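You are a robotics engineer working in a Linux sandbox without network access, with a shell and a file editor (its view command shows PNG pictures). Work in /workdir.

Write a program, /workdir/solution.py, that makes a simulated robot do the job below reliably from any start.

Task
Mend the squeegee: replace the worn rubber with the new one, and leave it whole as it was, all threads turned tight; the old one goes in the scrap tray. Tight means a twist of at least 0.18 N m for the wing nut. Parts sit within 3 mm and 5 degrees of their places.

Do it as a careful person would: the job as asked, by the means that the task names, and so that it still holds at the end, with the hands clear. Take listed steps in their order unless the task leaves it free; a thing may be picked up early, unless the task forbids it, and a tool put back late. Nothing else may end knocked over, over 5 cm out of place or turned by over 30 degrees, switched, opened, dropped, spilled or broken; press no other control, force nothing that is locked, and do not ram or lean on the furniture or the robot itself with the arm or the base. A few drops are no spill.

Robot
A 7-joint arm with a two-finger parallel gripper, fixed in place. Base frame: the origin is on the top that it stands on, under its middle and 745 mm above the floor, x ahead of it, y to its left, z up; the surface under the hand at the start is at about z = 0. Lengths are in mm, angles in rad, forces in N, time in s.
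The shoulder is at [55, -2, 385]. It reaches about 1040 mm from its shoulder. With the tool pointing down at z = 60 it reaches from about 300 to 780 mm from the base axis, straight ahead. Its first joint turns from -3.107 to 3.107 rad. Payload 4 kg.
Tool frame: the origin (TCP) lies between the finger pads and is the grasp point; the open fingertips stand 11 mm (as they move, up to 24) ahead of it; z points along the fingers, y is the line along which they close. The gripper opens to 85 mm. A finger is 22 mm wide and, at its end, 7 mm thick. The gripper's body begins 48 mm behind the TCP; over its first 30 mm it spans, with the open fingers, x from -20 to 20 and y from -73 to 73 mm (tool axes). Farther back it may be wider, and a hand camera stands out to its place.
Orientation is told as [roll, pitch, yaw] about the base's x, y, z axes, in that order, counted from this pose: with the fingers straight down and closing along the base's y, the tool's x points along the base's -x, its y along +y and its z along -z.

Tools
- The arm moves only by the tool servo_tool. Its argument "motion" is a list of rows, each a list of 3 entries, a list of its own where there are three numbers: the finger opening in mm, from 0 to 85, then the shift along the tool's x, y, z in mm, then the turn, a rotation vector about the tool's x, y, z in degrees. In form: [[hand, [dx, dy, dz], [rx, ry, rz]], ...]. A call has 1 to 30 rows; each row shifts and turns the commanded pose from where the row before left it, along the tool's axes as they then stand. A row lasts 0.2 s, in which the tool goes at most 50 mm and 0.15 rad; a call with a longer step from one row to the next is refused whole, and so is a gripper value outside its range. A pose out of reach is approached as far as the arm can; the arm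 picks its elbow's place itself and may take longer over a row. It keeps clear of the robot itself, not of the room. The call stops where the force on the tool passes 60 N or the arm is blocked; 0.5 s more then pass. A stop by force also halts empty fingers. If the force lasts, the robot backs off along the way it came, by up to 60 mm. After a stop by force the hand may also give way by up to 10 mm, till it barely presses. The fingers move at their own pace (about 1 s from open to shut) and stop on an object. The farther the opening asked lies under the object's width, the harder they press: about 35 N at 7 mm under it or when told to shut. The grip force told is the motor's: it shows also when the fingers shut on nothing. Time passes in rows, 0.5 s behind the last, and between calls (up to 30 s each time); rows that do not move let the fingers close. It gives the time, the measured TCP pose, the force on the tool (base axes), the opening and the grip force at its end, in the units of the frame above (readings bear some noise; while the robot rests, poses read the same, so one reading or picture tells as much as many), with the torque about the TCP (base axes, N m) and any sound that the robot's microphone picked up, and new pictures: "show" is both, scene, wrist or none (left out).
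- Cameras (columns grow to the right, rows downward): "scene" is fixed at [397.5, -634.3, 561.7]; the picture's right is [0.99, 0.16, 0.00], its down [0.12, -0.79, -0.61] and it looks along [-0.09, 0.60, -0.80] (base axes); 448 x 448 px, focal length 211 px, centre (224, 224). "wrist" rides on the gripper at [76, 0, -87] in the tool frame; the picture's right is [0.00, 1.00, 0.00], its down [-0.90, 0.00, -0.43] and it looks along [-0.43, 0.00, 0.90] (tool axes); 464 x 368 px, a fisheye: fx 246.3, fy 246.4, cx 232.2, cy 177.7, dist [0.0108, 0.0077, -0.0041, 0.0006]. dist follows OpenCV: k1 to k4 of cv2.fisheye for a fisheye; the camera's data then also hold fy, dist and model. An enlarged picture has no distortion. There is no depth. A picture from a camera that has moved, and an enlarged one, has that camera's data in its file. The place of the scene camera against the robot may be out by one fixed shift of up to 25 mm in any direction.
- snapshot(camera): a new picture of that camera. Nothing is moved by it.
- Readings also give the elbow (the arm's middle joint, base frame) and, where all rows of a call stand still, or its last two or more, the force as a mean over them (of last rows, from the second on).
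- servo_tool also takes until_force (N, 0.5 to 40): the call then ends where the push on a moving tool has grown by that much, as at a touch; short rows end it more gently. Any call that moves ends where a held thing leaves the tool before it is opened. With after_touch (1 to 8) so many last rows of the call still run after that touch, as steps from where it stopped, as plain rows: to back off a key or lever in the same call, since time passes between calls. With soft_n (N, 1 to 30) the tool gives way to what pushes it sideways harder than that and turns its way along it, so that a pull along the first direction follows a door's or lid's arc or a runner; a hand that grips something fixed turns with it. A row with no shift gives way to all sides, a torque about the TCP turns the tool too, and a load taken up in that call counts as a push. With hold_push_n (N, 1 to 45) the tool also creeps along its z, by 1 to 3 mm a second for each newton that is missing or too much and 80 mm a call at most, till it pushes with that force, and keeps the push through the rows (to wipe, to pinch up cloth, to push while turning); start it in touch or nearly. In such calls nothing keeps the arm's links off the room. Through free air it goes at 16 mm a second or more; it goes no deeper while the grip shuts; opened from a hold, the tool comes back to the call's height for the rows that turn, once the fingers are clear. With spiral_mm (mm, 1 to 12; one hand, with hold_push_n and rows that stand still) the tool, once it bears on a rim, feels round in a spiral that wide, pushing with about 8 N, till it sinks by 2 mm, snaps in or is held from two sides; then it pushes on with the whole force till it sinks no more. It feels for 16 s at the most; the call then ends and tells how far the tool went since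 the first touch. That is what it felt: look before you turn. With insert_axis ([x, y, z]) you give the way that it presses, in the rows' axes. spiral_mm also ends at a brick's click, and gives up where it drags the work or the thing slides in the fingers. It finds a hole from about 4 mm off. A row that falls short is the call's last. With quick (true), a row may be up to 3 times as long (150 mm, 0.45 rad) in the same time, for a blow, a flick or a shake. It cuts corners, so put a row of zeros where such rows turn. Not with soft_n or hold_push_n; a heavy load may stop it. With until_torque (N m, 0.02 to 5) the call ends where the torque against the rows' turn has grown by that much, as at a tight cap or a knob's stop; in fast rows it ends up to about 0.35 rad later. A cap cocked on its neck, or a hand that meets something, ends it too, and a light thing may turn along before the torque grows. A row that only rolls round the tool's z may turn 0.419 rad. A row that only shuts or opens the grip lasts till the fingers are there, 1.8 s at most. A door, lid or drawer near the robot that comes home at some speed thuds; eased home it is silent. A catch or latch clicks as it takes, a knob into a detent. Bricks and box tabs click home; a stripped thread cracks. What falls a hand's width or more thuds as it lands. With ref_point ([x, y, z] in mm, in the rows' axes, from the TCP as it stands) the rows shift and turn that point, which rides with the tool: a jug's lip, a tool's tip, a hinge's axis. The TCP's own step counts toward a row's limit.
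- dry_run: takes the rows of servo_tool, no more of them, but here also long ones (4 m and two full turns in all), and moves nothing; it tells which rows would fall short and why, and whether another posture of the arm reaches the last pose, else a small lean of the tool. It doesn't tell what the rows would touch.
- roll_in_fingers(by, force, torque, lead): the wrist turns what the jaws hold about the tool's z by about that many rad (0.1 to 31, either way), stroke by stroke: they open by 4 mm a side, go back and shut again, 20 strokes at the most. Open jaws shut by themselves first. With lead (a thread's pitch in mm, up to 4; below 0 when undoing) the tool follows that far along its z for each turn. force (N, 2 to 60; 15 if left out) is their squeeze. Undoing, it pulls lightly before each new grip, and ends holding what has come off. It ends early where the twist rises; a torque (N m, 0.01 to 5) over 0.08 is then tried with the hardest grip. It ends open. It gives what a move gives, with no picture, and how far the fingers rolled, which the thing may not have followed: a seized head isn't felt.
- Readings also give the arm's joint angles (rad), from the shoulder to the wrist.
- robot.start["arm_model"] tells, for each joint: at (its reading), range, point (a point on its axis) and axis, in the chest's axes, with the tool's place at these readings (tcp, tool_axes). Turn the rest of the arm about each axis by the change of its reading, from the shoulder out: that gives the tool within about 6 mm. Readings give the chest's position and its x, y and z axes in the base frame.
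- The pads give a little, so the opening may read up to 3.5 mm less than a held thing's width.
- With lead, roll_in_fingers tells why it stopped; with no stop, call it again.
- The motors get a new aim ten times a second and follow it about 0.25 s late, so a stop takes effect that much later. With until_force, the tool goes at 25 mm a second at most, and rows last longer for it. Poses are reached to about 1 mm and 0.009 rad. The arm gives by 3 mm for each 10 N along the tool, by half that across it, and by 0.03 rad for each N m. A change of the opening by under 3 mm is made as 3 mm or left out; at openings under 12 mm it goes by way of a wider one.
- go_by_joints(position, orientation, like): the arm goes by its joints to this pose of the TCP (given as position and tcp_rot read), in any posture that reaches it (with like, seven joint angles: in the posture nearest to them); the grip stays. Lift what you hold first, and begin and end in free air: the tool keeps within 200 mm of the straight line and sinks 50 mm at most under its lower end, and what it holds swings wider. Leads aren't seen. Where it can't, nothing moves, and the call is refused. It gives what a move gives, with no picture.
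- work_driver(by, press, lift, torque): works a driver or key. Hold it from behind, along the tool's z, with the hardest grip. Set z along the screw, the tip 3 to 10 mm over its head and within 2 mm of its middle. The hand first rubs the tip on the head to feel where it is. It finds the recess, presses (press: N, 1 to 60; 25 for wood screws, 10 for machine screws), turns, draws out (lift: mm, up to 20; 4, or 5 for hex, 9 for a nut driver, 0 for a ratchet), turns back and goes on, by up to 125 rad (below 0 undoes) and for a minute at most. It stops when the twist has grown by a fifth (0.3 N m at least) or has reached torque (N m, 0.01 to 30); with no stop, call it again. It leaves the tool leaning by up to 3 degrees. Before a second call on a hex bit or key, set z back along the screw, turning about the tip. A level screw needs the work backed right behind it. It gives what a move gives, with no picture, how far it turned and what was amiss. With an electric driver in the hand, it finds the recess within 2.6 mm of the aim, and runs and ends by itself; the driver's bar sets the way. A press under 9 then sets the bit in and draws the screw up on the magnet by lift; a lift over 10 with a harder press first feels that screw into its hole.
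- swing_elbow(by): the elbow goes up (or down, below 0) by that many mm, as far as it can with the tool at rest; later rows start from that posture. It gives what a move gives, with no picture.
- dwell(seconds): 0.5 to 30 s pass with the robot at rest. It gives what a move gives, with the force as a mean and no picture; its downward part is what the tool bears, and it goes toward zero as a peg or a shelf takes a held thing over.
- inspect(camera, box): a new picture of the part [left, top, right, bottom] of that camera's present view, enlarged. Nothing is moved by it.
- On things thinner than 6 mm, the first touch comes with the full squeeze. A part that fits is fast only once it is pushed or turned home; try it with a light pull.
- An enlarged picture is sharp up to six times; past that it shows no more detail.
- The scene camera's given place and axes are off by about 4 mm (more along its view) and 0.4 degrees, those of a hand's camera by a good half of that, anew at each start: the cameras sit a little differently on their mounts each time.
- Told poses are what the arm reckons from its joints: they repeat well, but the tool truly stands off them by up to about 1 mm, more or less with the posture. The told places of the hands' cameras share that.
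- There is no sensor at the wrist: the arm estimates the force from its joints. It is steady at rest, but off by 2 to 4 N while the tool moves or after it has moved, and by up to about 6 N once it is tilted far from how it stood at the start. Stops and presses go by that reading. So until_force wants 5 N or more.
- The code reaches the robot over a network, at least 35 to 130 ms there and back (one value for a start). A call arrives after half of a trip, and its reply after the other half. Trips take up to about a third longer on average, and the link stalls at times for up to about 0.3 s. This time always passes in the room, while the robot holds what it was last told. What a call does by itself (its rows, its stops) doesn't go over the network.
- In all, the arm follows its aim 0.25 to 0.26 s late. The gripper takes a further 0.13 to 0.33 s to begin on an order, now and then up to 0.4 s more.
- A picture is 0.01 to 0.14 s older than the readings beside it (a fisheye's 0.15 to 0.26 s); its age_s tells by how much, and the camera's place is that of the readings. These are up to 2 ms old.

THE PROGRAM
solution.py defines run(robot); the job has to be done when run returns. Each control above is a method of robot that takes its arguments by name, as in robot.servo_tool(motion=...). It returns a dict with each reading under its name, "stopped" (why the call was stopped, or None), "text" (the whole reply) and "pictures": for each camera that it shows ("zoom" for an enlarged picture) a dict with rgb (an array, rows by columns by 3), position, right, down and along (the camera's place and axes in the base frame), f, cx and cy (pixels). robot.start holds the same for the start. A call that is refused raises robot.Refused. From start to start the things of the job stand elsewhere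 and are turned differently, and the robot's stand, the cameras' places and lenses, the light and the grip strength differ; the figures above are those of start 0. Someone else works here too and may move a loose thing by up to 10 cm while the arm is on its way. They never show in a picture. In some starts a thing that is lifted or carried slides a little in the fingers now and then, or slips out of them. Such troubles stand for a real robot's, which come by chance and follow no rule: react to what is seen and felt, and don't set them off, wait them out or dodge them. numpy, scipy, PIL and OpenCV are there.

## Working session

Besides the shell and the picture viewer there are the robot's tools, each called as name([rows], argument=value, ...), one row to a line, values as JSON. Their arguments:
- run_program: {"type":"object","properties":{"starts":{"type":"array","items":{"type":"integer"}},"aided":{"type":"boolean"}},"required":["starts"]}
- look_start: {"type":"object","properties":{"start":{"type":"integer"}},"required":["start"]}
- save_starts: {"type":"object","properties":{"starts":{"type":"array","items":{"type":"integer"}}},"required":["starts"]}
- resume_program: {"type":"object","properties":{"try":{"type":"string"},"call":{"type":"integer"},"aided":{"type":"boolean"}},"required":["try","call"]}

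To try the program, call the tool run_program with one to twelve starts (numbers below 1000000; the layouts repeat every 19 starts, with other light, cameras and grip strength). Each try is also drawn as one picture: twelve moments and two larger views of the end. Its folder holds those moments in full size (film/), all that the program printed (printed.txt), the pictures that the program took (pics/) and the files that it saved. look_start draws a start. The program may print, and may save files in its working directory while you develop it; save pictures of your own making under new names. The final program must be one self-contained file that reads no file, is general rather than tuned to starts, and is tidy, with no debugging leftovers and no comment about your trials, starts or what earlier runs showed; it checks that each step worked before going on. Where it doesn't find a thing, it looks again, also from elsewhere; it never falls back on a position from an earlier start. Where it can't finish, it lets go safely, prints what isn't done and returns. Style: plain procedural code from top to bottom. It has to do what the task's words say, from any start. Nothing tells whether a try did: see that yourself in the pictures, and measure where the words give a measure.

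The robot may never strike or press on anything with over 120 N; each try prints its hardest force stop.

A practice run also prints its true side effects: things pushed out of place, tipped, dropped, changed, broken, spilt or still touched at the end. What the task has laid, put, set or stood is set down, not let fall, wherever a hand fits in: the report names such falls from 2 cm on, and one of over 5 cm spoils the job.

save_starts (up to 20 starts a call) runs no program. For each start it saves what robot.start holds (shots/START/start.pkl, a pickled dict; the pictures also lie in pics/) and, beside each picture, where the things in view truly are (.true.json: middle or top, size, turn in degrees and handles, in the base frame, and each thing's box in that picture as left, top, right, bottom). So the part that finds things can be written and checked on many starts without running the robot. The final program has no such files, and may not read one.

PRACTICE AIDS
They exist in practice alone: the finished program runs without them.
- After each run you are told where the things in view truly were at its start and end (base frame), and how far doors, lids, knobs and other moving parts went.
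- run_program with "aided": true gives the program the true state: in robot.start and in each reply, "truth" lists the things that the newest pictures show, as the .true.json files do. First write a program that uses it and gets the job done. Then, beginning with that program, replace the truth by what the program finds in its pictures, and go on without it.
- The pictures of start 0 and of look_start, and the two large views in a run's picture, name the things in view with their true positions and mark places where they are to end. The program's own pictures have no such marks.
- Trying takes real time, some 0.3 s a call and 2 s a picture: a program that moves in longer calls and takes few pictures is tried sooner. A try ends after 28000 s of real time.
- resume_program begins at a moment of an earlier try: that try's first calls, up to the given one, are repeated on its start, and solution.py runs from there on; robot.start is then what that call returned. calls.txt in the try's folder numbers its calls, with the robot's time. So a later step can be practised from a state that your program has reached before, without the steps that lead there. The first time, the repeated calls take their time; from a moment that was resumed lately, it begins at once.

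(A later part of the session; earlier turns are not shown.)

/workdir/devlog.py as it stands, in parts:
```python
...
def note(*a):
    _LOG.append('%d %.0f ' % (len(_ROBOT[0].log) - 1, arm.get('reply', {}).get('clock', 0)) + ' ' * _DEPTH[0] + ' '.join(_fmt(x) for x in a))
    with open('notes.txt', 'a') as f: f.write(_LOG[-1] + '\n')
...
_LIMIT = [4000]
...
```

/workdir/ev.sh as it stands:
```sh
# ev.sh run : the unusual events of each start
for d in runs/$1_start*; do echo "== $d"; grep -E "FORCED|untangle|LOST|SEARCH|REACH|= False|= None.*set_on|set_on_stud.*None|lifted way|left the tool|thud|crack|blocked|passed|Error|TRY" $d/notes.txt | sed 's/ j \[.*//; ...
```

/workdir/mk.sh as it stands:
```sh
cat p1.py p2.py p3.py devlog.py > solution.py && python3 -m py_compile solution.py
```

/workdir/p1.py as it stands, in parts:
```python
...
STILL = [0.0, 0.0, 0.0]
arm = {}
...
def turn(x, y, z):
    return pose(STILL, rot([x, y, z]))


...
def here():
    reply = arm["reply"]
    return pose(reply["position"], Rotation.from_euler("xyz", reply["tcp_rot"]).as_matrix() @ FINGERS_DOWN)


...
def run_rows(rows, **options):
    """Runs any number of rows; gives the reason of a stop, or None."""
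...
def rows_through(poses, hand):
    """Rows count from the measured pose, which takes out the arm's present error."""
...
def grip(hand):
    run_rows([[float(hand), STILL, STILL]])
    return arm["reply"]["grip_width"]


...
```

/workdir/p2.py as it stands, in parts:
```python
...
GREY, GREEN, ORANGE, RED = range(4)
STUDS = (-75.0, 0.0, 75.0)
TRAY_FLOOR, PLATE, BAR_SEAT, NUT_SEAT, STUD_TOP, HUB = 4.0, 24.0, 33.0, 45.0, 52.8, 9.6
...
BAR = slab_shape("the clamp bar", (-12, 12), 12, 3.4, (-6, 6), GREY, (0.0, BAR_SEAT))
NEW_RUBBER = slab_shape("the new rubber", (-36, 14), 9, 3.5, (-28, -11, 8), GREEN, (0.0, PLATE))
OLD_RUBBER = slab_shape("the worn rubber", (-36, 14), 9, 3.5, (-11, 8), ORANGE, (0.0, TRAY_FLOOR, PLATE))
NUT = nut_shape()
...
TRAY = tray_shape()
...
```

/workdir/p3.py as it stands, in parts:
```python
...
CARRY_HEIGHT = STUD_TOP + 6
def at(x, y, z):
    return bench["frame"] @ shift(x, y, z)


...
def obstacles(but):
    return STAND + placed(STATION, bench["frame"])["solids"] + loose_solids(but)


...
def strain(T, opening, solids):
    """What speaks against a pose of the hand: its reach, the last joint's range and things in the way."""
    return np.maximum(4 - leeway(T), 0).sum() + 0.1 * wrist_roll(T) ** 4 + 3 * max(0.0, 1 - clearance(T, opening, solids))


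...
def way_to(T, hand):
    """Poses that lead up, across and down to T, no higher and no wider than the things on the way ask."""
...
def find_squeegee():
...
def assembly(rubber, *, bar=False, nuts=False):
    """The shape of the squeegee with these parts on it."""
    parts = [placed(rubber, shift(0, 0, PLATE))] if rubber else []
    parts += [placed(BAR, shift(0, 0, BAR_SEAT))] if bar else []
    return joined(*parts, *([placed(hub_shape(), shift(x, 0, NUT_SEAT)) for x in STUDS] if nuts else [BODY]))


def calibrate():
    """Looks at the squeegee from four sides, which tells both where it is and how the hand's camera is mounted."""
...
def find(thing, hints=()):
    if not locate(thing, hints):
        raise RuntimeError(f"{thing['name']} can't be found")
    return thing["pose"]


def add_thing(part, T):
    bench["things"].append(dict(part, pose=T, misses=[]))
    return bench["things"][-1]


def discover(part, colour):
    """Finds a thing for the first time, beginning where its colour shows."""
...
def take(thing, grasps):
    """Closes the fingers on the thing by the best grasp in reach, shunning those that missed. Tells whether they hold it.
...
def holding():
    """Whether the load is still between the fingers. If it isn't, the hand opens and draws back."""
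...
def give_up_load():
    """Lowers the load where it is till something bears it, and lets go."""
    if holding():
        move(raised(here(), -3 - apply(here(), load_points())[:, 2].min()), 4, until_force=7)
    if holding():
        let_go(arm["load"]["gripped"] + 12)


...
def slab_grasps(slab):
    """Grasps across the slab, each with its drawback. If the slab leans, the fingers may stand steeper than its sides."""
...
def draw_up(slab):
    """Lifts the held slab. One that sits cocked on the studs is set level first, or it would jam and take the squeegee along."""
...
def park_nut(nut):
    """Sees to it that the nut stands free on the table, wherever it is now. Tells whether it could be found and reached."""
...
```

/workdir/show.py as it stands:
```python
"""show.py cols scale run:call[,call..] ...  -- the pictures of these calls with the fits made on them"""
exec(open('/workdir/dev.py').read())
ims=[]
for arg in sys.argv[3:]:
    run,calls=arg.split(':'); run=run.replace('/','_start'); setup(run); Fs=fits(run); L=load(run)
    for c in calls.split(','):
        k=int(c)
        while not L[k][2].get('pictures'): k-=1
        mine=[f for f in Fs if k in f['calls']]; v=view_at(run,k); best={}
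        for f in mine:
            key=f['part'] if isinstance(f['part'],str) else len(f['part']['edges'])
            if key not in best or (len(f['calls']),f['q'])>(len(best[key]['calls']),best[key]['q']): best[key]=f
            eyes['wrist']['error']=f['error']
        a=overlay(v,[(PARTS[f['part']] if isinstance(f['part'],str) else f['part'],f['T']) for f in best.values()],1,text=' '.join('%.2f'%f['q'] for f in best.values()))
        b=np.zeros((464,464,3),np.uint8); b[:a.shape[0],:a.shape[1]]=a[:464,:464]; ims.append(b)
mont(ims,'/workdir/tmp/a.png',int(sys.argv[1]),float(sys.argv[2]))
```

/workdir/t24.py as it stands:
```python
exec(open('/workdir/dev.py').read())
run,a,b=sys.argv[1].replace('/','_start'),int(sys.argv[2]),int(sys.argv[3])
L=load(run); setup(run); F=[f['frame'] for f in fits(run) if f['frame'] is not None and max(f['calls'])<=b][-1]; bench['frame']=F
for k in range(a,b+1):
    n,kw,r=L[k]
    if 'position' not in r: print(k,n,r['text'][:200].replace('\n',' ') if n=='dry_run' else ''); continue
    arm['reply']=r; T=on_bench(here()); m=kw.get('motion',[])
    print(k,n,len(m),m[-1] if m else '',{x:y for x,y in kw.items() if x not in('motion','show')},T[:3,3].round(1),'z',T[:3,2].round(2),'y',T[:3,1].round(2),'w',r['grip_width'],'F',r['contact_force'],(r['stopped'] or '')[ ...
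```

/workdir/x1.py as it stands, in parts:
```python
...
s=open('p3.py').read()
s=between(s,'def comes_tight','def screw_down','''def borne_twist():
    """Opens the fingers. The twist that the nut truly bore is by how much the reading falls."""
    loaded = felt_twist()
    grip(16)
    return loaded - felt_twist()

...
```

```bash
cd /workdir && grep -E "rake|take a" runs/031_start782/notes.txt | cut -c1-110; cp trial.py old/trial_resume.py; tail -n +39 old/trial_hard.py; for r in 013_start209 013_start211 013_start220 014_start209 017_start572 021_start579 023_start772; do grep -B1 -A6 "> rake the" runs/$r/notes.txt | grep -E "study the" | head -3 | cut -c1-110; done
```

```text
31 4008  > rake a wing nut
36 4020  rake = True
77 4068   take a wing nut = True ([-6.0, -0.02, 38.9] lean 0.1 roll 0.25 p [550.6, -122.5, 62.8] F [-3.8, 0.1,
        park_slab(bar, 95, -175)
        for k in range(5):
            drop_slab(old, _rng.uniform(10, 170), _rng.uniform(-4, 10), _rng.uniform(-0.15, 0.15))
            if not _guard(scrap, old, tray): return
        for k in range(8):
            f = _rng.uniform(0.03, 0.4); drop_slab(new, -200 * f, _rng.uniform(-130, 30) * f, _rng.uniform(-1, 1) * f)
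            if not _guard(fit_slab, new, PLATE, assembly(None)): return
321 615  study the clamp bar = (0.93 <17.5 -74.9 0.0 y4.9 t0.0>) err [-0.8, 0.6, 0.0] yaw -0 tilt 180
332 633 study the clamp bar = (0.93 <17.0 -103.0 0.0 y180.0 t0.0>) err [-0.2, 0.5, 0.0] yaw 0 tilt 180
338 638 study the clamp bar = (0.93 <17.0 -102.9 0.0 y179.9 t0.0>) err [-0.3, 0.6, 0.0] yaw -0 tilt 180
316 610  study the clamp bar = (0.9 <20.8 -70.9 0.0 y4.8 t0.0>) err [0.5, 0.3, 0.0] yaw -0 tilt 180
327 628 study the clamp bar = (0.91 <24.4 -91.0 0.0 y-0.9 t0.0>) err [0.1, 0.2, 0.0] yaw 0 tilt 180
333 634 study the clamp bar = (0.9 <24.6 -91.1 0.0 y179.1 t0.0>) err [0.3, 0.1, 0.0] yaw 0 tilt 180
598 980  study the clamp bar = (0.82 <26.7 -50.1 0.0 y173.8 t0.0>) err [-0.7, -1.0, 0.0] yaw -0 tilt 0
609 998 study the clamp bar = (0.89 <28.8 -76.7 0.0 y0.8 t0.0>) err [-0.1, -0.9, 0.0] yaw -0 tilt 0
615 1003 study the worn rubber = (0.7 <-1.0 0.6 24.0 y-0.1 t0.0>) err [-0.4, -1.7, -0.5] yaw -0 tilt 0
413 722  study the worn rubber = (0.83 <64.3 -8.1 60.4 y-4.9 t89.1>) err [-0.4, 0.7, 0.5] yaw 0 tilt 90
424 743 study the scrap tray = (0.77 <320.9 1.6 -0.0 y-0.1 t0.0>) err [-0.4, 1.3, -0.5] yaw -0 tilt 0
430 750 study the worn rubber = (0.25 <52.8 -28.8 51.2 y4.3 t90.2>) err [-12.1, 12.0, 23.3] yaw 10 tilt 156
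390 730  study the clamp bar = (0.92 <57.9 -50.9 0.0 y-1.6 t0.0>) err [-1.1, 0.1, 0.0] yaw 0 tilt 0
401 748 study the clamp bar = (0.94 <57.5 -77.1 0.0 y-12.2 t0.0>) err [-0.6, -0.2, 0.0] yaw -0 tilt 0
570 943  study the clamp bar = (0.91 <60.6 -51.7 -0.0 y178.1 t0.0>) err [-36.4, 122.4, -59.0] yaw -2 tilt 0
581 959 study the clamp bar = (0.94 <61.4 -79.4 -0.0 y0.1 t0.0>) err [-0.5, -0.2, 0.0] yaw 0 tilt 180
587 964  study the clamp bar = (0.94 <61.2 -79.4 -0.0 y-179.9 t0.0>) err [-0.6, -0.3, 0.0] yaw 0 tilt 180
445 822  study the clamp bar = (0.85 <-17.5 -50.0 0.0 y-179.9 t0.0>) err [-0.7, -0.6, 0.0] yaw 0 tilt 0
456 840 study the clamp bar = (0.88 <-16.5 -76.7 0.0 y176.3 t0.0>) err [-0.7, -0.3, 0.0] yaw 0 tilt 0
462 849 study the scrap tray = (0.78 <320.7 0.4 -0.0 y-0.1 t0.0>) err [0.5, 0.1, -0.5] yaw -0 tilt 0
```

```bash
cd /workdir && cat > trial.py <<'EOF'
import random as _random
_rng = _random.Random(_START)
_LIMIT[0] = 2300
def _drop(t, T):
    rows = rows_through(way_to(T, 0), 0); w = float(t['gripped'] + 8)
    run_rows(rows[:-1] + [[w, rows[-1][1], rows[-1][2]], [w, STILL, STILL]])
    note('FORCED DROP', t, here() @ t['hold']); grip(0); holding()
def _guard(f, *a):
    t0 = arm['reply']['clock']
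    try:
        f(*a); note('TRY ok', round(arm['reply']['clock'] - t0)); return True
    except RuntimeError as e:
        if 'dev limit' in str(e): raise
        note('TRY FAILED', str(e)); give_up_load(); return False
def mend(left):
    find_squeegee(); calibrate()
    old, bar = add_thing(OLD_RUBBER, at(0, 0, PLATE)), add_thing(BAR, at(0, 0, BAR_SEAT))
    nuts = [add_thing(dict(NUT, parking=(100 + 0.75 * x, -105)), at(x, 0, NUT_SEAT)) for x in STUDS]
    tray, new = discover(TRAY, RED), discover(NEW_RUBBER, GREEN)
    for nut in nuts: park_nut(nut)
    def drop_slab(s, x, y, a):
        S, solids, width = find(s), obstacles(s), s['width']
        g = [(c + strain(S @ G, width + 7, solids), G, width + 7, (width - 5, width + 3)) for c, G in slab_grasps(s)]
        if take(s, g) and draw_up(s):
            T = min((at(x, y, CARRY_HEIGHT) @ turn(0, 0, a + k) @ np.linalg.inv(s['hold']) for k in ((0, math.pi) if s is bar else (0,))), key=lambda T: strain(T, width, solids))
            _drop(s, T); s['misses'] = []
    for k in range(4):
        drop_slab(bar, _rng.uniform(-20, 40), _rng.uniform(-48, -28), _rng.uniform(-0.08, 0.08))
        if not _guard(park_slab, bar, 95, -175): return
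    for k in range(3):
        drop_slab(old, _rng.uniform(10, 150), _rng.uniform(-4, 12), _rng.uniform(-0.1, 0.1))
        if not _guard(scrap, old, tray): return
    for k in range(3):
        drop_slab(new, _rng.uniform(-40, 0), _rng.uniform(-30, -4), _rng.uniform(-0.15, 0.15))
        if not _guard(fit_slab, new, PLATE, assembly(None)): return
EOF
sh mk.sh
```

```text
(no output)
```

run_program(starts=[787,788,790,793], aided=true)

```text
start 787: the program ran to its end; ended at 776 s after 403 calls; force stops 0; side effects: none; picture: runs/032_start787/film.png
truly, at the start (base frame, mm): new rubber middle [828.0, 259.0, 21.0], turned -160.0 degrees; clamp bar middle [490.0, 235.0, 39.0], turned 180.0 degrees; wing nut middle [565.0, 235.0, 54.0], turned 180.0 degrees; wing nut middle [490.0, 235.0, 54.0], turned 180.0 degrees; wing nut middle [415.0, 235.0, 54.0], turned 180.0 degrees; worn rubber middle [490.0, 246.0, 29.0], turned 180.0 degrees; scrap top [170.0, 235.0, 4.0], turned 180.0 degrees; leaflet middle [538.0, -99.0, 133.0], turned -176.0 degrees; squeegee handle middle [490.0, 199.0, 34.0], turned 180.0 degrees; wooden rest middle [828.0, 259.0, 8.0], turned -160.0 degrees
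truly, at the end (base frame, mm): new rubber middle [828.0, 259.0, 21.0], turned -160.0 degrees; clamp bar middle [495.0, 285.0, 12.0], turned 178.0 degrees; worn rubber middle [491.0, 245.0, 29.0], turned 180.0 degrees; scrap top [170.0, 235.0, 4.0], turned 180.0 degrees
Lost hold of the clamp bar.
The squeegee is mended.

start 788: the program ran to its end; ended at 1038 s after 615 calls; force stops 0; side effects: none; picture: runs/032_start788/film.png
truly, at the start (base frame, mm): new rubber middle [187.0, -309.0, 21.0], turned -10.0 degrees; clamp bar middle [410.0, -185.0, 39.0], turned 0.0 degrees; wing nut middle [335.0, -185.0, 54.0], turned 0.0 degrees; wing nut middle [410.0, -185.0, 54.0], turned 0.0 degrees; wing nut middle [485.0, -185.0, 54.0], turned 0.0 degrees; worn rubber middle [410.0, -196.0, 29.0], turned 0.0 degrees; scrap top [730.0, -185.0, 4.0], turned 0.0 degrees; leaflet middle [447.0, 101.0, 133.0], turned 4.0 degrees; squeegee handle middle [410.0, -150.0, 34.0], turned 0.0 degrees; scrap tray middle [730.0, -185.0, 13.0], turned 0.0 degrees
truly, at the end (base frame, mm): new rubber middle [194.0, -308.0, 21.0], turned -11.0 degrees; clamp bar middle [422.0, -242.0, 12.0], turned -2.0 degrees; wing nut middle [456.0, -291.0, 9.0], turned 30.0 degrees; wing nut middle [510.0, -290.0, 9.0], turned 30.0 degrees; worn rubber middle [410.0, -196.0, 29.0], turned 0.0 degrees; scrap top [730.0, -185.0, 4.0], turned 0.0 degrees; wooden rest middle [193.0, -309.0, 8.0], turned -10.0 degrees; squeegee handle middle [410.0, -150.0, 34.0], turned 0.0 degrees
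Lost hold of the clamp bar.
Lost hold of the clamp bar.
Lost hold of the clamp bar.
Missed the clamp bar.
Missed the clamp bar.
Missed the clamp bar.
The squeegee is mended.

start 790: the program ran to its end; ended at 936 s after 560 calls; force stops 0; side effects: none; picture: runs/032_start790/film.png
truly, at the start (base frame, mm): new rubber middle [386.0, 207.0, 5.0], turned 76.0 degrees; clamp bar middle [285.0, 360.0, 39.0], turned 90.0 degrees; wing nut middle [285.0, 285.0, 54.0], turned 90.0 degrees; wing nut middle [285.0, 360.0, 54.0], turned 90.0 degrees; wing nut middle [285.0, 435.0, 54.0], turned 90.0 degrees; worn rubber middle [296.0, 360.0, 29.0], turned 90.0 degrees; scrap top [285.0, 680.0, 4.0], turned 90.0 degrees; leaflet middle [-7.0, 455.0, 133.0], turned 70.0 degrees; squeegee handle middle [250.0, 360.0, 34.0], turned 90.0 degrees; scrap tray middle [285.0, 680.0, 13.0], turned 90.0 degrees
truly, at the end (base frame, mm): new rubber middle [386.0, 207.0, 5.0], turned 76.0 degrees; clamp bar middle [355.0, 343.0, 6.0], turned 77.0 degrees; wing nut middle [392.0, 405.0, 9.0], turned 113.0 degrees; wing nut middle [392.0, 458.0, 9.0], turned 113.0 degrees; wing nut middle [391.0, 517.0, 9.0], turned 121.0 degrees; worn rubber middle [296.0, 359.0, 29.0], turned 90.0 degrees; scrap top [285.0, 680.0, 4.0], turned 90.0 degrees; squeegee handle middle [250.0, 360.0, 34.0], turned 90.0 degrees; wooden rest middle [314.0, 52.0, 8.0], turned 98.0 degrees; leaflet middle [-7.0, 455.0, 133.0], turned 70.0 degrees; scrap tray middle [285.0, 680.0, 13.0], turned 90.0 degrees
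Lost hold of the clamp bar.
Lost hold of the clamp bar.
Lost hold of the clamp bar.
The squeegee is mended.

start 793: the program ran to its end; ended at 1700 s after 1071 calls; force stops 0; side effects: none; picture: runs/032_start793/film.png
truly, at the start (base frame, mm): new rubber middle [188.0, -353.0, 5.0], turned 2.0 degrees; clamp bar middle [410.0, -235.0, 39.0], turned 0.0 degrees; wing nut middle [335.0, -235.0, 54.0], turned 0.0 degrees; wing nut middle [410.0, -235.0, 54.0], turned 0.0 degrees; wing nut middle [485.0, -235.0, 54.0], turned 0.0 degrees; worn rubber middle [410.0, -246.0, 29.0], turned 0.0 degrees; scrap top [730.0, -235.0, 4.0], turned 0.0 degrees; wooden rest middle [90.0, -256.0, 8.0], turned 0.0 degrees; squeegee handle middle [410.0, -200.0, 34.0], turned 0.0 degrees
truly, at the end (base frame, mm): 
Lost hold of the clamp bar.
Lost hold of the clamp bar.
Lost hold of the clamp bar.
Missed the clamp bar.
Lost hold of the clamp bar.
Lost hold of the worn rubber.
Lost hold of the worn rubber.
Lost hold of the worn rubber.
Lost hold of the new rubber.
Lost hold of the new rubber.
The squeegee is mended.
```

```bash
cd /workdir; grep -H TRY runs/032_*/notes.txt | cut -c6-100; for s in 787 788 790; do echo == $s; tac runs/032_start$s/notes.txt | sed '/FORCED/q' | tac | grep -E "study|rake =|STOP|take " | cut -c1-165 | awk 'NR>1' | head -13; done
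```

```text
032_start787/notes.txt:402 774 TRY FAILED the clamp bar can't be found
032_start788/notes.txt:338 640 TRY ok 46
032_start788/notes.txt:392 715 TRY ok 53
032_start788/notes.txt:614 1035 TRY FAILED the clamp bar can't be set aside
032_start790/notes.txt:340 652 TRY ok 45
032_start790/notes.txt:394 725 TRY ok 50
032_start790/notes.txt:559 933 TRY FAILED the clamp bar can't be set aside
032_start793/notes.txt:334 637 TRY ok 51
032_start793/notes.txt:388 712 TRY ok 52
032_start793/notes.txt:444 782 TRY ok 48
032_start793/notes.txt:583 978 TRY ok 174
032_start793/notes.txt:650 1076 TRY ok 74
032_start793/notes.txt:722 1194 TRY ok 94
032_start793/notes.txt:786 1282 TRY ok 65
032_start793/notes.txt:858 1398 TRY ok 88
032_start793/notes.txt:1070 1698 TRY FAILED the new rubber doesn't go onto the studs
== 787
326 669  study the clamp bar = (0.55 <-332.1 0.9 7.4 y20.4 t58.8>) err [329.1, -55.6, -1.5] yaw 22 tilt 90
332 675  study the clamp bar = (0.55 <-338.3 9.6 -7.0 y-160.1 t39.0>) err [334.8, -63.0, -14.3] yaw 22 tilt 90
351 698  study the clamp bar = (0.49 <-307.5 -31.0 2.8 y-156.2 t75.4>) err [300.6, -13.4, -7.7] yaw 26 tilt 90
360 713  study the clamp bar = (0.4 <16.3 -353.6 43.4 y-0.4 t6.3>) err [-21.5, 304.0, 37.4] yaw 2 tilt 90
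366 722  study the clamp bar = (0.38 <94.3 -489.9 49.6 y-90.1 t0.6>) err [-98.8, 440.3, 43.6] yaw -88 tilt 90
372 728  study the clamp bar = (0.37 <94.7 -489.4 51.4 y-90.2 t2.3>) err [-99.4, 439.7, 45.4] yaw -88 tilt 90
381 744  study the clamp bar = (0.0 <282.2 81.8 25.1 y-179.1 t108.1>) err [-287.1, -125.6, 11.3] yaw 3 tilt 90
390 759  study the clamp bar = (0.34 <178.2 -360.7 60.6 y179.7 t9.7>) err [-181.7, 311.2, 54.5] yaw 2 tilt 90
396 765  study the clamp bar = (0.36 <179.5 -359.4 57.7 y-0.2 t11.0>) err [-183.0, 310.3, 51.6] yaw 2 tilt 90
402 774  study the clamp bar = (0.46 <476.1 -502.6 10.1 y88.5 t4.0>) err [-480.3, 453.6, 4.1] yaw -90 tilt 90
== 788
450 793  study the clamp bar = (0.69 <-222.7 -94.3 5.9 y-9.3 t44.7>) err [-232.9, -33.9, -1.9] yaw -7 tilt 90
450 793  rake = False
456 802 study the clamp bar = (0.65 <-222.5 -93.6 3.8 y-8.4 t41.6>) err [-232.7, -33.4, -3.7] yaw -6 tilt 90
468 818  study the clamp bar = (0.64 <-213.4 -97.5 7.9 y-11.2 t41.0>) err [-223.6, -37.3, 0.4] yaw -9 tilt 90
475 834  take the clamp bar = False ([48.53, -0.49, 30.73] lean 0.16 roll -0.01 p [253.4, -261.0, 73.3] F [-1.4, 0.9, -0.2] Tz 0.06 w 34.8 j [0.3, 1.2, 0.7, 2.4, -0.
481 840 study the clamp bar = (0.59 <-221.8 -95.1 8.0 y-10.5 t40.2>) err [-232.0, -35.0, 0.6] yaw -8 tilt 90
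493 857  study the clamp bar = (0.64 <-204.2 -97.3 6.5 y-12.2 t40.1>) err [-214.5, -37.2, -0.9] yaw -10 tilt 90
500 872  take the clamp bar = False ([76.95, -0.3, 30.54] lean 0.08 roll -0.0 p [287.2, -266.6, 75.4] F [-0.7, -0.1, -0.3] Tz -0.11 w 34.8 j [0.2, 1.1, 0.6, 2.4, -0.
506 878 study the clamp bar = (0.61 <-219.3 -94.6 9.6 y-11.0 t41.7>) err [-229.5, -34.3, 2.1] yaw -9 tilt 90
518 895  study the clamp bar = (0.62 <-202.1 -93.6 2.4 y-11.2 t39.1>) err [-212.3, -33.5, -5.0] yaw -9 tilt 90
518 895  rake = False
530 909 study the clamp bar = (0.61 <-215.7 -92.4 6.1 y-14.2 t41.9>) err [-225.9, -32.2, -1.4] yaw -12 tilt 90
542 925  study the clamp bar = (0.61 <-213.1 -93.1 5.0 y-8.1 t42.8>) err [-223.2, -32.8, -2.6] yaw -6 tilt 90
== 790
425 768      STOP row 11: touch () p [335.9, 354.2, 35.6] F [-1.5, -0.5, 3.6] Tz 0.1 w 0.0 j [1.0, 0.9, 0.2, 1.9, -0.4, 0.4, -0.5]
427 775  rake = True
433 782 study the clamp bar = (0.89 <-17.1 -69.2 0.0 y-12.7 t0.0>) err [0.5, 0.1, 0.0] yaw 0 tilt 180
445 797  study the clamp bar = (0.88 <-17.1 -69.3 0.0 y-12.6 t0.0>) err [0.5, 0.2, 0.0] yaw 0 tilt 180
445 797  rake = False
451 803 study the clamp bar = (0.89 <-17.1 -69.2 0.0 y-12.6 t0.0>) err [0.5, 0.2, 0.0] yaw 1 tilt 180
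463 819  study the clamp bar = (0.88 <-17.1 -69.5 0.0 y-12.6 t0.0>) err [0.8, 0.2, 0.0] yaw 0 tilt 180
463 819  rake = False
469 825 study the clamp bar = (0.88 <-17.2 -69.2 0.0 y167.4 t0.0>) err [0.5, 0.0, 0.0] yaw 0 tilt 180
481 840  study the clamp bar = (0.88 <-17.1 -69.3 0.0 y167.4 t0.0>) err [0.6, 0.2, 0.0] yaw 0 tilt 180
481 840  rake = False
487 847 study the clamp bar = (0.89 <-17.2 -69.4 0.0 y-12.6 t0.0>) err [0.6, 0.0, 0.0] yaw 0 tilt 180
499 862  study the clamp bar = (0.88 <-17.2 -69.1 0.0 y167.4 t0.0>) err [0.4, 0.1, 0.0] yaw 0 tilt 180
```

```bash
cd /workdir && for s in 787 788; do tac runs/032_start$s/notes.txt | sed '/FORCED/q' | tac | grep -E "FORCED|study|SEARCH|cand" | head -8 | cut -c1-140; done; echo; tac runs/032_start793/notes.txt | sed '/FORCED/q' | tac | grep -E "FORCED|study|rake =|take |STOP|slide" | head -14 | cut -c1-160
```

```text
299 629 FORCED DROP the clamp bar <-1.9 -36.0 59.1 y-2.9 t0.1>
314 648  study the clamp bar = (0.48 <-7.2 -48.3 0.0 y-2.0 t0.0>) err [2.5, -1.4, -6.0] yaw -0 tilt 90
314 648  SEARCH the clamp bar <-1.8 -36.0 0.0 y-2.9 t0.0>
320 660  candidate <-342.7 3.4 2.8 y19.4 t46.0>
326 669  study the clamp bar = (0.55 <-332.1 0.9 7.4 y20.4 t58.8>) err [329.1, -55.6, -1.5] yaw 22 tilt 90
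326 669  candidate <-342.7 3.2 3.3 y-160.5 t46.2>
332 675  study the clamp bar = (0.55 <-338.3 9.6 -7.0 y-160.1 t39.0>) err [334.8, -63.0, -14.3] yaw 22 tilt 90
332 675  candidate <-344.2 -13.3 40.4 y21.6 t47.6>
405 734 FORCED DROP the clamp bar <10.9 -35.1 59.5 y4.1 t0.3>
432 767  study the clamp bar = (0.49 <12.1 -58.2 30.5 y-177.4 t64.6>) err [1.9, -6.5, 21.1] yaw 5 tilt 90
432 767  SEARCH the clamp bar <11.0 -35.1 33.0 y4.1 t0.0>
438 778  candidate <-205.8 -100.2 28.7 y-10.2 t30.5>
450 793  study the clamp bar = (0.69 <-222.7 -94.3 5.9 y-9.3 t44.7>) err [-232.9, -33.9, -1.9] yaw -7 tilt 90
456 802 study the clamp bar = (0.65 <-222.5 -93.6 3.8 y-8.4 t41.6>) err [-232.7, -33.4, -3.7] yaw -6 tilt 90
468 818  study the clamp bar = (0.64 <-213.4 -97.5 7.9 y-11.2 t41.0>) err [-223.6, -37.3, 0.4] yaw -9 tilt 90
481 840 study the clamp bar = (0.59 <-221.8 -95.1 8.0 y-10.5 t40.2>) err [-232.0, -35.0, 0.6] yaw -8 tilt 90

871 1413 FORCED DROP the new rubber <-1.4 -20.3 59.3 y-5.7 t0.2>
895 1450  study the new rubber = (0.81 <-12.9 -34.3 -0.0 y-0.1 t0.0>) err [208.6, 73.3, -0.5] yaw -2 tilt 0
898 1455      STOP row 12: touch () p [396.9, -278.7, 32.7] F [0.1, 0.4, 0.9] Tz 0.11 w 0.0 j [-0.8, 0.9, -0.1, 1.9, 0.3, 0.3, 0.4]
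900 1462  rake = True
906 1467 study the new rubber = (0.81 <-12.7 -34.5 -0.0 y-0.1 t0.0>) err [208.8, 73.0, -0.5] yaw -2 tilt 0
915 1480  study the new rubber = (0.8 <-12.8 -34.4 -0.0 y0.0 t0.0>) err [208.6, 73.1, -0.5] yaw -2 tilt 0
918 1484      STOP row 12: touch () p [397.5, -278.3, 32.5] F [0.6, 1.1, -1.2] Tz 0.03 w 0.0 j [-0.8, 0.9, -0.1, 1.9, 0.3, 0.3, 0.4]
920 1491  rake = True
932 1502 study the new rubber = (0.83 <-12.9 -34.4 -0.0 y-0.0 t0.0>) err [208.6, 73.1, -0.5] yaw -2 tilt 0
941 1514  study the new rubber = (0.79 <-12.7 -34.4 -0.0 y-0.0 t0.0>) err [208.8, 73.1, -0.5] yaw -2 tilt 0
944 1519      STOP row 13: touch () p [396.1, -278.1, 32.5] F [-0.1, -0.2, 1.7] Tz 0.21 w 0.0 j [-0.8, 0.9, -0.1, 1.9, 0.3, 0.3, 0.4]
946 1526  rake = True
952 1532 study the new rubber = (0.78 <-12.7 -34.7 -0.0 y-0.1 t0.0>) err [208.7, 72.8, -0.5] yaw -2 tilt 0
961 1544  study the new rubber = (0.82 <-12.9 -34.2 -0.0 y-0.0 t0.0>) err [208.5, 73.3, -0.5] yaw -2 tilt 0
```

```bash
cd /workdir && python3 show.py 3 0.9 032/787:314,317,320 032/788:432,438,450 032/793:895,906 032/790:445; python3 t24.py 032/793 896 901 | cut -c1-220;  python3 t24.py 032/790 424 428 | cut -c1-220
```

```text
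896 servo_tool 5 [0.0, [0.0, -0.0, 21.2], [0.0, 0.0, -0.0]] {} [-12.4 -42.   73.7] z [ 0.  0. -1.] y [ 0. -1. -0.] w 0.0 F [1.3, 2.6, 0.4]  
897 servo_tool 3 [0.0, [-0.2, 0.1, 9.6], [0.0, 0.0, 0.0]] {} [-13.2 -41.9  45. ] z [ 0.  0. -1.] y [ 0. -1. -0.] w 0.0 F [-0.8, 1.3, -0.4]  
898 servo_tool 13 [0.0, [0.0, 0.0, 1.4], [0.0, 0.0, 0.0]] {'until_force': 7} [-12.6 -43.2  32.7] z [ 0.  0. -1.] y [ 0. -1. -0.] w 0.0 F [0.1, 0.4, 0.9] stopped in row 12: the force on the tool 
899 servo_tool 10 [0.0, [-0.0, 2.9, -0.0], [0.0, 0.0, 0.0]] {} [-12.3 -66.8  32.3] z [-0.  0. -1.] y [ 0. -1. -0.] w 0.0 F [1.6, 5.3, 7.6]  
900 servo_tool 5 [0.0, [0.0, -0.0, -7.0], [-0.0, 0.0, -0.0]] {} [-13.1 -68.5  64.7] z [-0.  0. -1.] y [-0. -1. -0.] w 0.0 F [1.0, 0.6, -0.7]  
901 servo_tool 7 [85.0, [0.0, 29.7, 0.0], [-0.0, 0.0, 0.0]] {} [ -12.5 -217.7  115.2] z [ 0.  0. -1.] y [ 0. -1. -0.] w 85.1 F [0.5, 1.4, 0.4]  
424 servo_tool 3 [0.0, [0.0, 0.3, 9.6], [-0.1, -0.0, -0.0]] {} [ -6.3 -49.8  47.9] z [-0. -0. -1.] y [-1. -0.  0.] w 0.0 F [0.5, 0.2, 1.9]  
425 servo_tool 12 [0.0, [-0.0, 0.0, 1.5], [0.0, -0.0, -0.0]] {'until_force': 7} [ -6.  -49.6  35.6] z [-0. -0. -1.] y [-1. -0.  0.] w 0.0 F [-1.5, -0.5, 3.6] stopped in row 11: the force on the tool 
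426 servo_tool 10 [0.0, [2.5, 1.4, 0.0], [-0.0, -0.0, 0.0]] {} [-18.  -70.4  35.5] z [ 0.  0. -1.] y [-1. -0. -0.] w 0.0 F [-4.7, 3.2, 6.1]  
427 servo_tool 5 [0.0, [0.0, 0.0, -7.0], [-0.0, -0.0, -0.0]] {} [-19.7 -71.2  67.6] z [-0. -0. -1.] y [-1. -0.  0.] w 0.0 F [-0.7, 0.4, -2.1]  
428 servo_tool 13 [85.0, [0.9, 4.8, 0.0], [-0.0, -0.0, -7.3]] {} [ -24.8 -124.9  115.3] z [-0.  0. -1.] y [-0.15 -0.99 -0.  ] w 85.1 F [0.9, 1.6, -0.6]  
```

View /workdir/tmp/a.png

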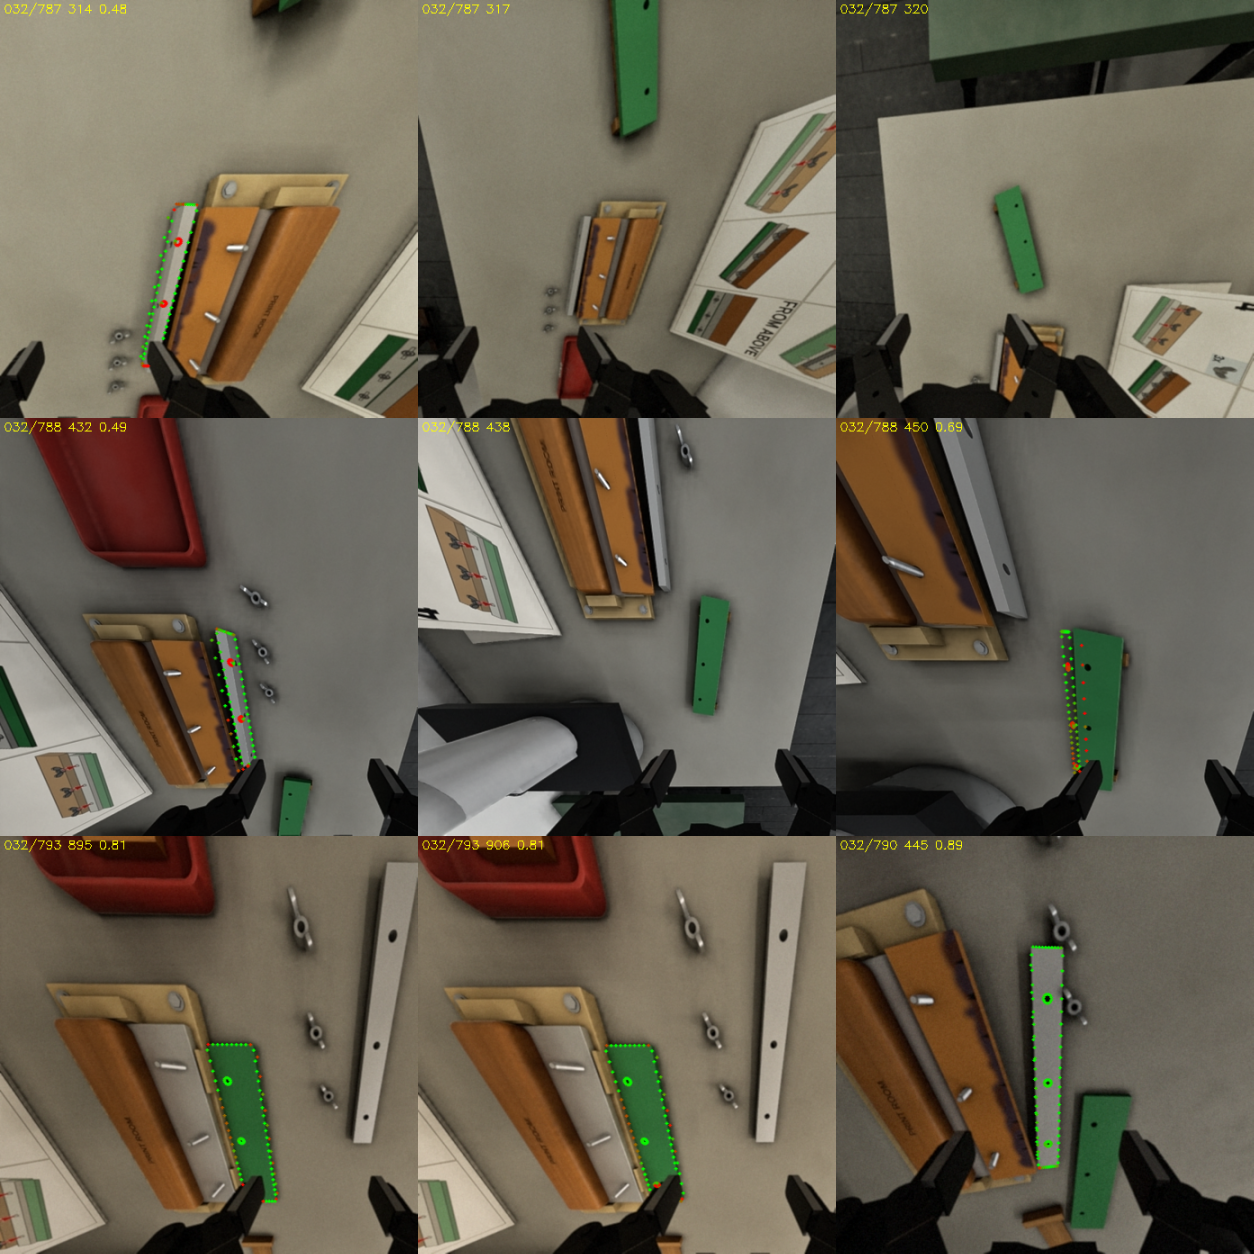

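```bash
cd /workdir && cat > t37.py <<'EOF'
import glob,re,numpy as np
bins=np.arange(0.44,0.99,0.04); print('      ',bins.round(2))
for name in ('clamp bar','new rubber','worn rubber'):
    T=[];F=[];U=[]
    for d in sorted(glob.glob('/workdir/runs/0[123]*/notes.txt')):
        run=d.split('/')[3]
        if int(run[:3])<13: continue
        for m in re.finditer(r'^(\d+) \d+ +study the '+name+r' = \((\S+) <(\S+) (\S+) (\S+) y\S+ t(\S+)>\) (?:err \[(\S+), (\S+), (\S+)\] yaw (\S+) tilt (\S+))?',open(d).read(),re.M):
            q=float(m[2]); item=(q,run[1:3]+run[-3:],int(m[1]),[round(float(x)) for x in m.groups()[2:6]],m[11])
            if m[7] is None: U.append(item); continue
            e=np.linalg.norm([float(x) for x in m.groups()[6:9]]); tt=float(m[11] if m[11]!='None' else 0); t=min(abs(float(m[6])-tt),abs(180-float(m[6])-tt))
            (T if e<8 and t<15 else F).append(item+(round(e),))
    print(name); print(' true ',np.histogram([t[0] for t in T],bins)[0]); print(' false',np.histogram([t[0] for t in F],bins)[0]); print(' unaid',np.histogram([t[0] for t in U],bins)[0])
    print(' low true',[t[:4] for t in sorted(T) if t[0]>0.44][:6]); seen=set(); o=[]
    for t in sorted(F,reverse=True):
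        k=(t[1],t[3][0]//40,t[3][1]//40)
        if k not in seen and 0.75>t[0]>0.53: seen.add(k); o.append(t)
    print(' high false',o[:8])
EOF
python3 t37.py
```

```text
       [0.44 0.48 0.52 0.56 0.6  0.64 0.68 0.72 0.76 0.8  0.84 0.88 0.92 0.96]
clamp bar
 true  [  0   0   0   0   0   0   4  29  61  30   6  91 112]
 false [2 4 4 5 7 8 2 1 3 2 2 7 1]
 unaid [ 0  0  0  0  0  0  4  8 30  8  2  8 37]
 low true [(0.68, '27782', 2268, [-1, 0, 33, 0]), (0.71, '21576', 650, [0, 1, 33, 0]), (0.71, '23763', 517, [-1, 0, 33, 0]), (0.71, '32787', 292, [0, 0, 33, 0]), (0.72, '17585', 357, [0, -1, 33, 0]), (0.72, '21585', 476, [0, -1, 33, 0])]
 high false [(0.74, '13211', 717, [94, -125, 51, 110], '90', 78), (0.69, '32788', 450, [-223, -94, 6, 45], '90', 235), (0.64, '32788', 601, [-199, -99, 6, 40], '90', 213), (0.64, '13211', 531, [33, -629, 21, 95], '90', 568), (0.64, '13211', 461, [89, -642, 48, 91], '90', 587), (0.59, '13211', 478, [141, -643, 33, 86], '90', 594), (0.58, '32793', 542, [12, -50, 28, 103], '90', 15), (0.57, '13211', 569, [65, -665, -22, 92], '90', 607)]
new rubber
 true  [  0   0   0   0   3  29  13   0   0   0   9  42 106]
 false [ 0  0  0  0  0  3  0  0  5 11  0  0  2]
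 unaid [ 0  0  0  0  2 14  6  0  0  0  0 35 36]
 low true [(0.62, '23772', 529, [0, -1, 24, 0]), (0.63, '21576', 682, [0, 1, 24, 0]), (0.63, '23777', 469, [0, 0, 24, 0]), (0.64, '17570', 523, [1, 0, 24, 0]), (0.64, '17573', 456, [-1, 0, 24, 0]), (0.64, '21576', 390, [0, 0, 24, 0])]
 high false [(0.67, '17581', 914, [-1, 0, 24, 0], '0', 177), (0.66, '32793', 864, [1, 0, 24, 0], '0', 248)]
worn rubber
 true  [ 0  0  0  0  2 11 47 11  1  3  6 31 72]
 false [6 0 1 0 0 2 0 0 1 3 0 1 6]
 unaid [ 0  0  0  0  0  7 13  4  0  0  1  4 17]
 low true [(0.6, '14209', 538, [71, -18, 25, 44]), (0.61, '14210', 1148, [78, -14, 40, 49]), (0.65, '21584', 483, [-1, 0, 48, 24]), (0.65, '27782', 3038, [-1, 1, 24, 0]), (0.67, '14211', 323, [1, 0, 24, 0]), (0.67, '14217', 417, [52, -20, 22, 39])]
 high false [(0.66, '32793', 696, [63, 0, 56, 61], '11', 67), (0.64, '17581', 671, [-1, 0, 47, 20], '0', 18), (0.54, '14217', 538, [94, -21, 66, 103], '90', 36)]
```

```bash
cd /workdir && ls && wc -l p1.py p2.py p3.py && cat p1.py
```

```text
__pycache__
aided.py
dev.py
devlog.py
ed.py
ev.py
ev.sh
geo.py
hist.py
lib0.py
mk.sh
mont.py
motion.py
nt.sh
old
p1.py
p2.py
p3.py
pics
pk.py
runs
shots
show.py
solution.py
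start0
t1.py
t10.py
t11.py
t12.py
t13.py
t14.py
t15.py
t16.py
t17.py
t18.py
t19.py
t2.py
t20.py
t21.py
t22.py
t23.py
t24.py
t25.py
t26.py
t27.py
t28.py
t29.py
t3.py
t30.py
t31.py
t32.py
t33.py
t34.py
t35.py
t36.py
t37.py
t4.py
t5.py
t6.py
t7.py
t8.py
t9.py
tmp
tr.py
trial.py
x1.py
  193 p1.py
  409 p2.py
  834 p3.py
 1436 total
"""Mends the squeegee: takes off the wing nuts, the clamp bar and the worn rubber, and builds it up with the new rubber."""
import contextlib
import itertools
import math

import cv2
import numpy as np
from scipy.optimize import least_squares
from scipy.spatial import ConvexHull
from scipy.spatial.transform import Rotation

UP = np.array([0.0, 0.0, 1.0])
FINGERS_DOWN = np.diag([-1.0, 1.0, -1.0])
STILL = [0.0, 0.0, 0.0]
arm = {}


def first(items):
    return items[0]


def wrap(angle):
    return (angle + math.pi) % (2 * math.pi) - math.pi


def rot(vector):
    return Rotation.from_rotvec(vector).as_matrix()


def rotvec(R):
    return Rotation.from_matrix(R).as_rotvec()


def pose(p, R):
    T = np.eye(4)
    T[:3, :3], T[:3, 3] = R, p
    return T


def shift(x, y, z):
    return pose([x, y, z], np.eye(3))


def turn(x, y, z):
    return pose(STILL, rot([x, y, z]))


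def twist(x):
    return pose(x[:3], rot(x[3:]))


def untwist(T):
    return np.r_[T[:3, 3], rotvec(T[:3, :3])]


def flat(p, yaw):
    return pose(p, rot(yaw * UP))


def upright(p, yaw):
    """Tool pose with the fingers straight down."""
    return pose(p, rot(yaw * UP) @ FINGERS_DOWN)


def raised(T, dz):
    return shift(0, 0, dz) @ T


def apply(T, points):
    return np.asarray(points, float) @ T[:3, :3].T + T[:3, 3]


def yaw_of(T):
    return math.atan2(T[1, 0], T[0, 0])


def tilt_of(T):
    return math.acos(np.clip(T[2, 2], -1, 1))


def near(A, B, distance, angle):
    return np.linalg.norm(A[:3, 3] - B[:3, 3]) < distance and np.linalg.norm(rotvec(A[:3, :3].T @ B[:3, :3])) < angle


def here():
    reply = arm["reply"]
    return pose(reply["position"], Rotation.from_euler("xyz", reply["tcp_rot"]).as_matrix() @ FINGERS_DOWN)


def tip_length(opening):
    """How far the fingertips stand ahead of the TCP."""
    return float(np.interp(opening, [0, 24, 35, 50, 60, 72, 85], [24.0, 24.0, 23.0, 20.9, 18.9, 15.5, 10.8]))


def lean_and_yaw(T):
    axis = np.cross(-UP, T[:3, 2])
    lean = axis / max(np.linalg.norm(axis), 1e-9) * math.acos(np.clip(-T[2, 2], -1, 1))
    return lean, yaw_of(rot(-lean) @ T[:3, :3] @ FINGERS_DOWN)


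def wrist_centre(T):
    return T[:3, 3] - arm["hand_length"] * T[:3, 2] - arm["shoulder"]


def bearing(T):
    return math.atan2(*wrist_centre(T)[1::-1])


def wrist_roll(T):
    """About the angle that the last joint has at this pose."""
    return wrap(lean_and_yaw(T)[1] - bearing(T) - math.pi)


def facing(p, roll):
    """Tool pose with the fingers straight down and the last joint at about that angle."""
    return upright(p, bearing(upright(p, 0)) + math.pi + roll)


def present_roll():
    joint = arm["reply"]["joint angles"][6]
    return joint + wrap(wrist_roll(here()) - joint)


def begin(robot):
    start = robot.start
    model = start["arm_model"]
    arm.update(robot=robot, reply=start, hand=min(start["grip_width"], 85.0), load=None)
    arm["shoulder"] = np.array([*model["point"][0][:2], model["point"][1][2]]) + start["chest position"]
    arm["hand_length"] = float(np.linalg.norm(np.subtract(model["point"][5], model["tcp"])))


def run_rows(rows, **options):
    """Runs any number of rows; gives the reason of a stop, or None."""
    for i in range(0, len(rows), 30):
        arm["reply"] = arm["robot"].servo_tool(motion=rows[i:i + 30], show="none", **options)
        arm["hand"] = rows[i:i + 30][-1][0]
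        if arm["reply"]["stopped"]:
            return arm["reply"]["stopped"]
    return None


def rows_through(poses, hand):
    """Rows count from the measured pose, which takes out the arm's present error."""
    rows, last = [], here()
    for T in poses:
        step = np.linalg.inv(last) @ T
        along, about = np.round(step[:3, 3], 1), np.round(np.degrees(rotvec(step[:3, :3])), 1)
        rows.append([float(hand), along.tolist(), about.tolist()])
        last = last @ pose(along, rot(np.radians(about)))
    return rows


def line(A, B, step):
    about = rotvec(A[:3, :3].T @ B[:3, :3])
    n = max(1, math.ceil(max(np.linalg.norm(B[:3, 3] - A[:3, 3]) / step, np.linalg.norm(about) / 0.14)))
    return [pose(A[:3, 3] + (B[:3, 3] - A[:3, 3]) * k / n, A[:3, :3] @ rot(about * k / n)) for k in range(1, n + 1)]


def move(T, step=30.0, **options):
    return run_rows(rows_through(line(here(), T, step), arm["hand"]), **options)


def grip(hand):
    run_rows([[float(hand), STILL, STILL]])
    return arm["reply"]["grip_width"]


def roll_rows(angle, rise, hand, pace=0.4):
    """Rows that turn the hand about its own axis, counter-clockwise from above, and draw it back by rise."""
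    n = max(1, math.ceil(abs(angle) / pace))
    turns = np.diff(np.round(np.linspace(0, -math.degrees(angle), n + 1), 1))
    shifts = np.diff(np.round(np.linspace(0, -rise, n + 1), 1))
    return [[float(hand), [0.0, 0.0, round(float(s), 1)], [0.0, 0.0, round(float(t), 1)]] for s, t in zip(shifts, turns)]


def route(A, B, step, bulge):
    """Poses from A to B that go round the arm's base, wider by bulge, and keep the last joint within its range."""
    (lean_a, yaw_a), (lean_b, _) = lean_and_yaw(A), lean_and_yaw(B)
    roll_a, roll_b = present_roll(), wrist_roll(B)
    if abs(roll_b) > 2.95 and abs(roll_b - roll_a) > math.pi:
        roll_b -= math.copysign(2 * math.pi, roll_b)
    spin = wrap(bearing(B) - bearing(A)) + roll_b - roll_a
    a, b, centre = A[:3, 3], B[:3, 3], arm["shoulder"][:2]
    n = max(1, math.ceil(max((1.2 * np.linalg.norm(b - a) + 2 * bulge) / step, (abs(spin) + np.linalg.norm(lean_b - lean_a)) / 0.135)))
    nearest = min(300.0, np.linalg.norm(a[:2] - centre), np.linalg.norm(b[:2] - centre))
    poses = []
    for part in np.arange(1, n + 1) / n:
        p = a + (b - a) * part
        radius = max(np.linalg.norm(p[:2] - centre), 1.0)
        p[:2] = centre + (p[:2] - centre) * (max(radius, nearest) + bulge * min(1.0, 4 * part, 4 * (1 - part))) / radius
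        goal = pose(p, rot(lean_a + (lean_b - lean_a) * part) @ upright(STILL, yaw_a + spin * part)[:3, :3])
        poses += line(poses[-1] if poses else A, goal, 1.1 * step)
    return poses
```

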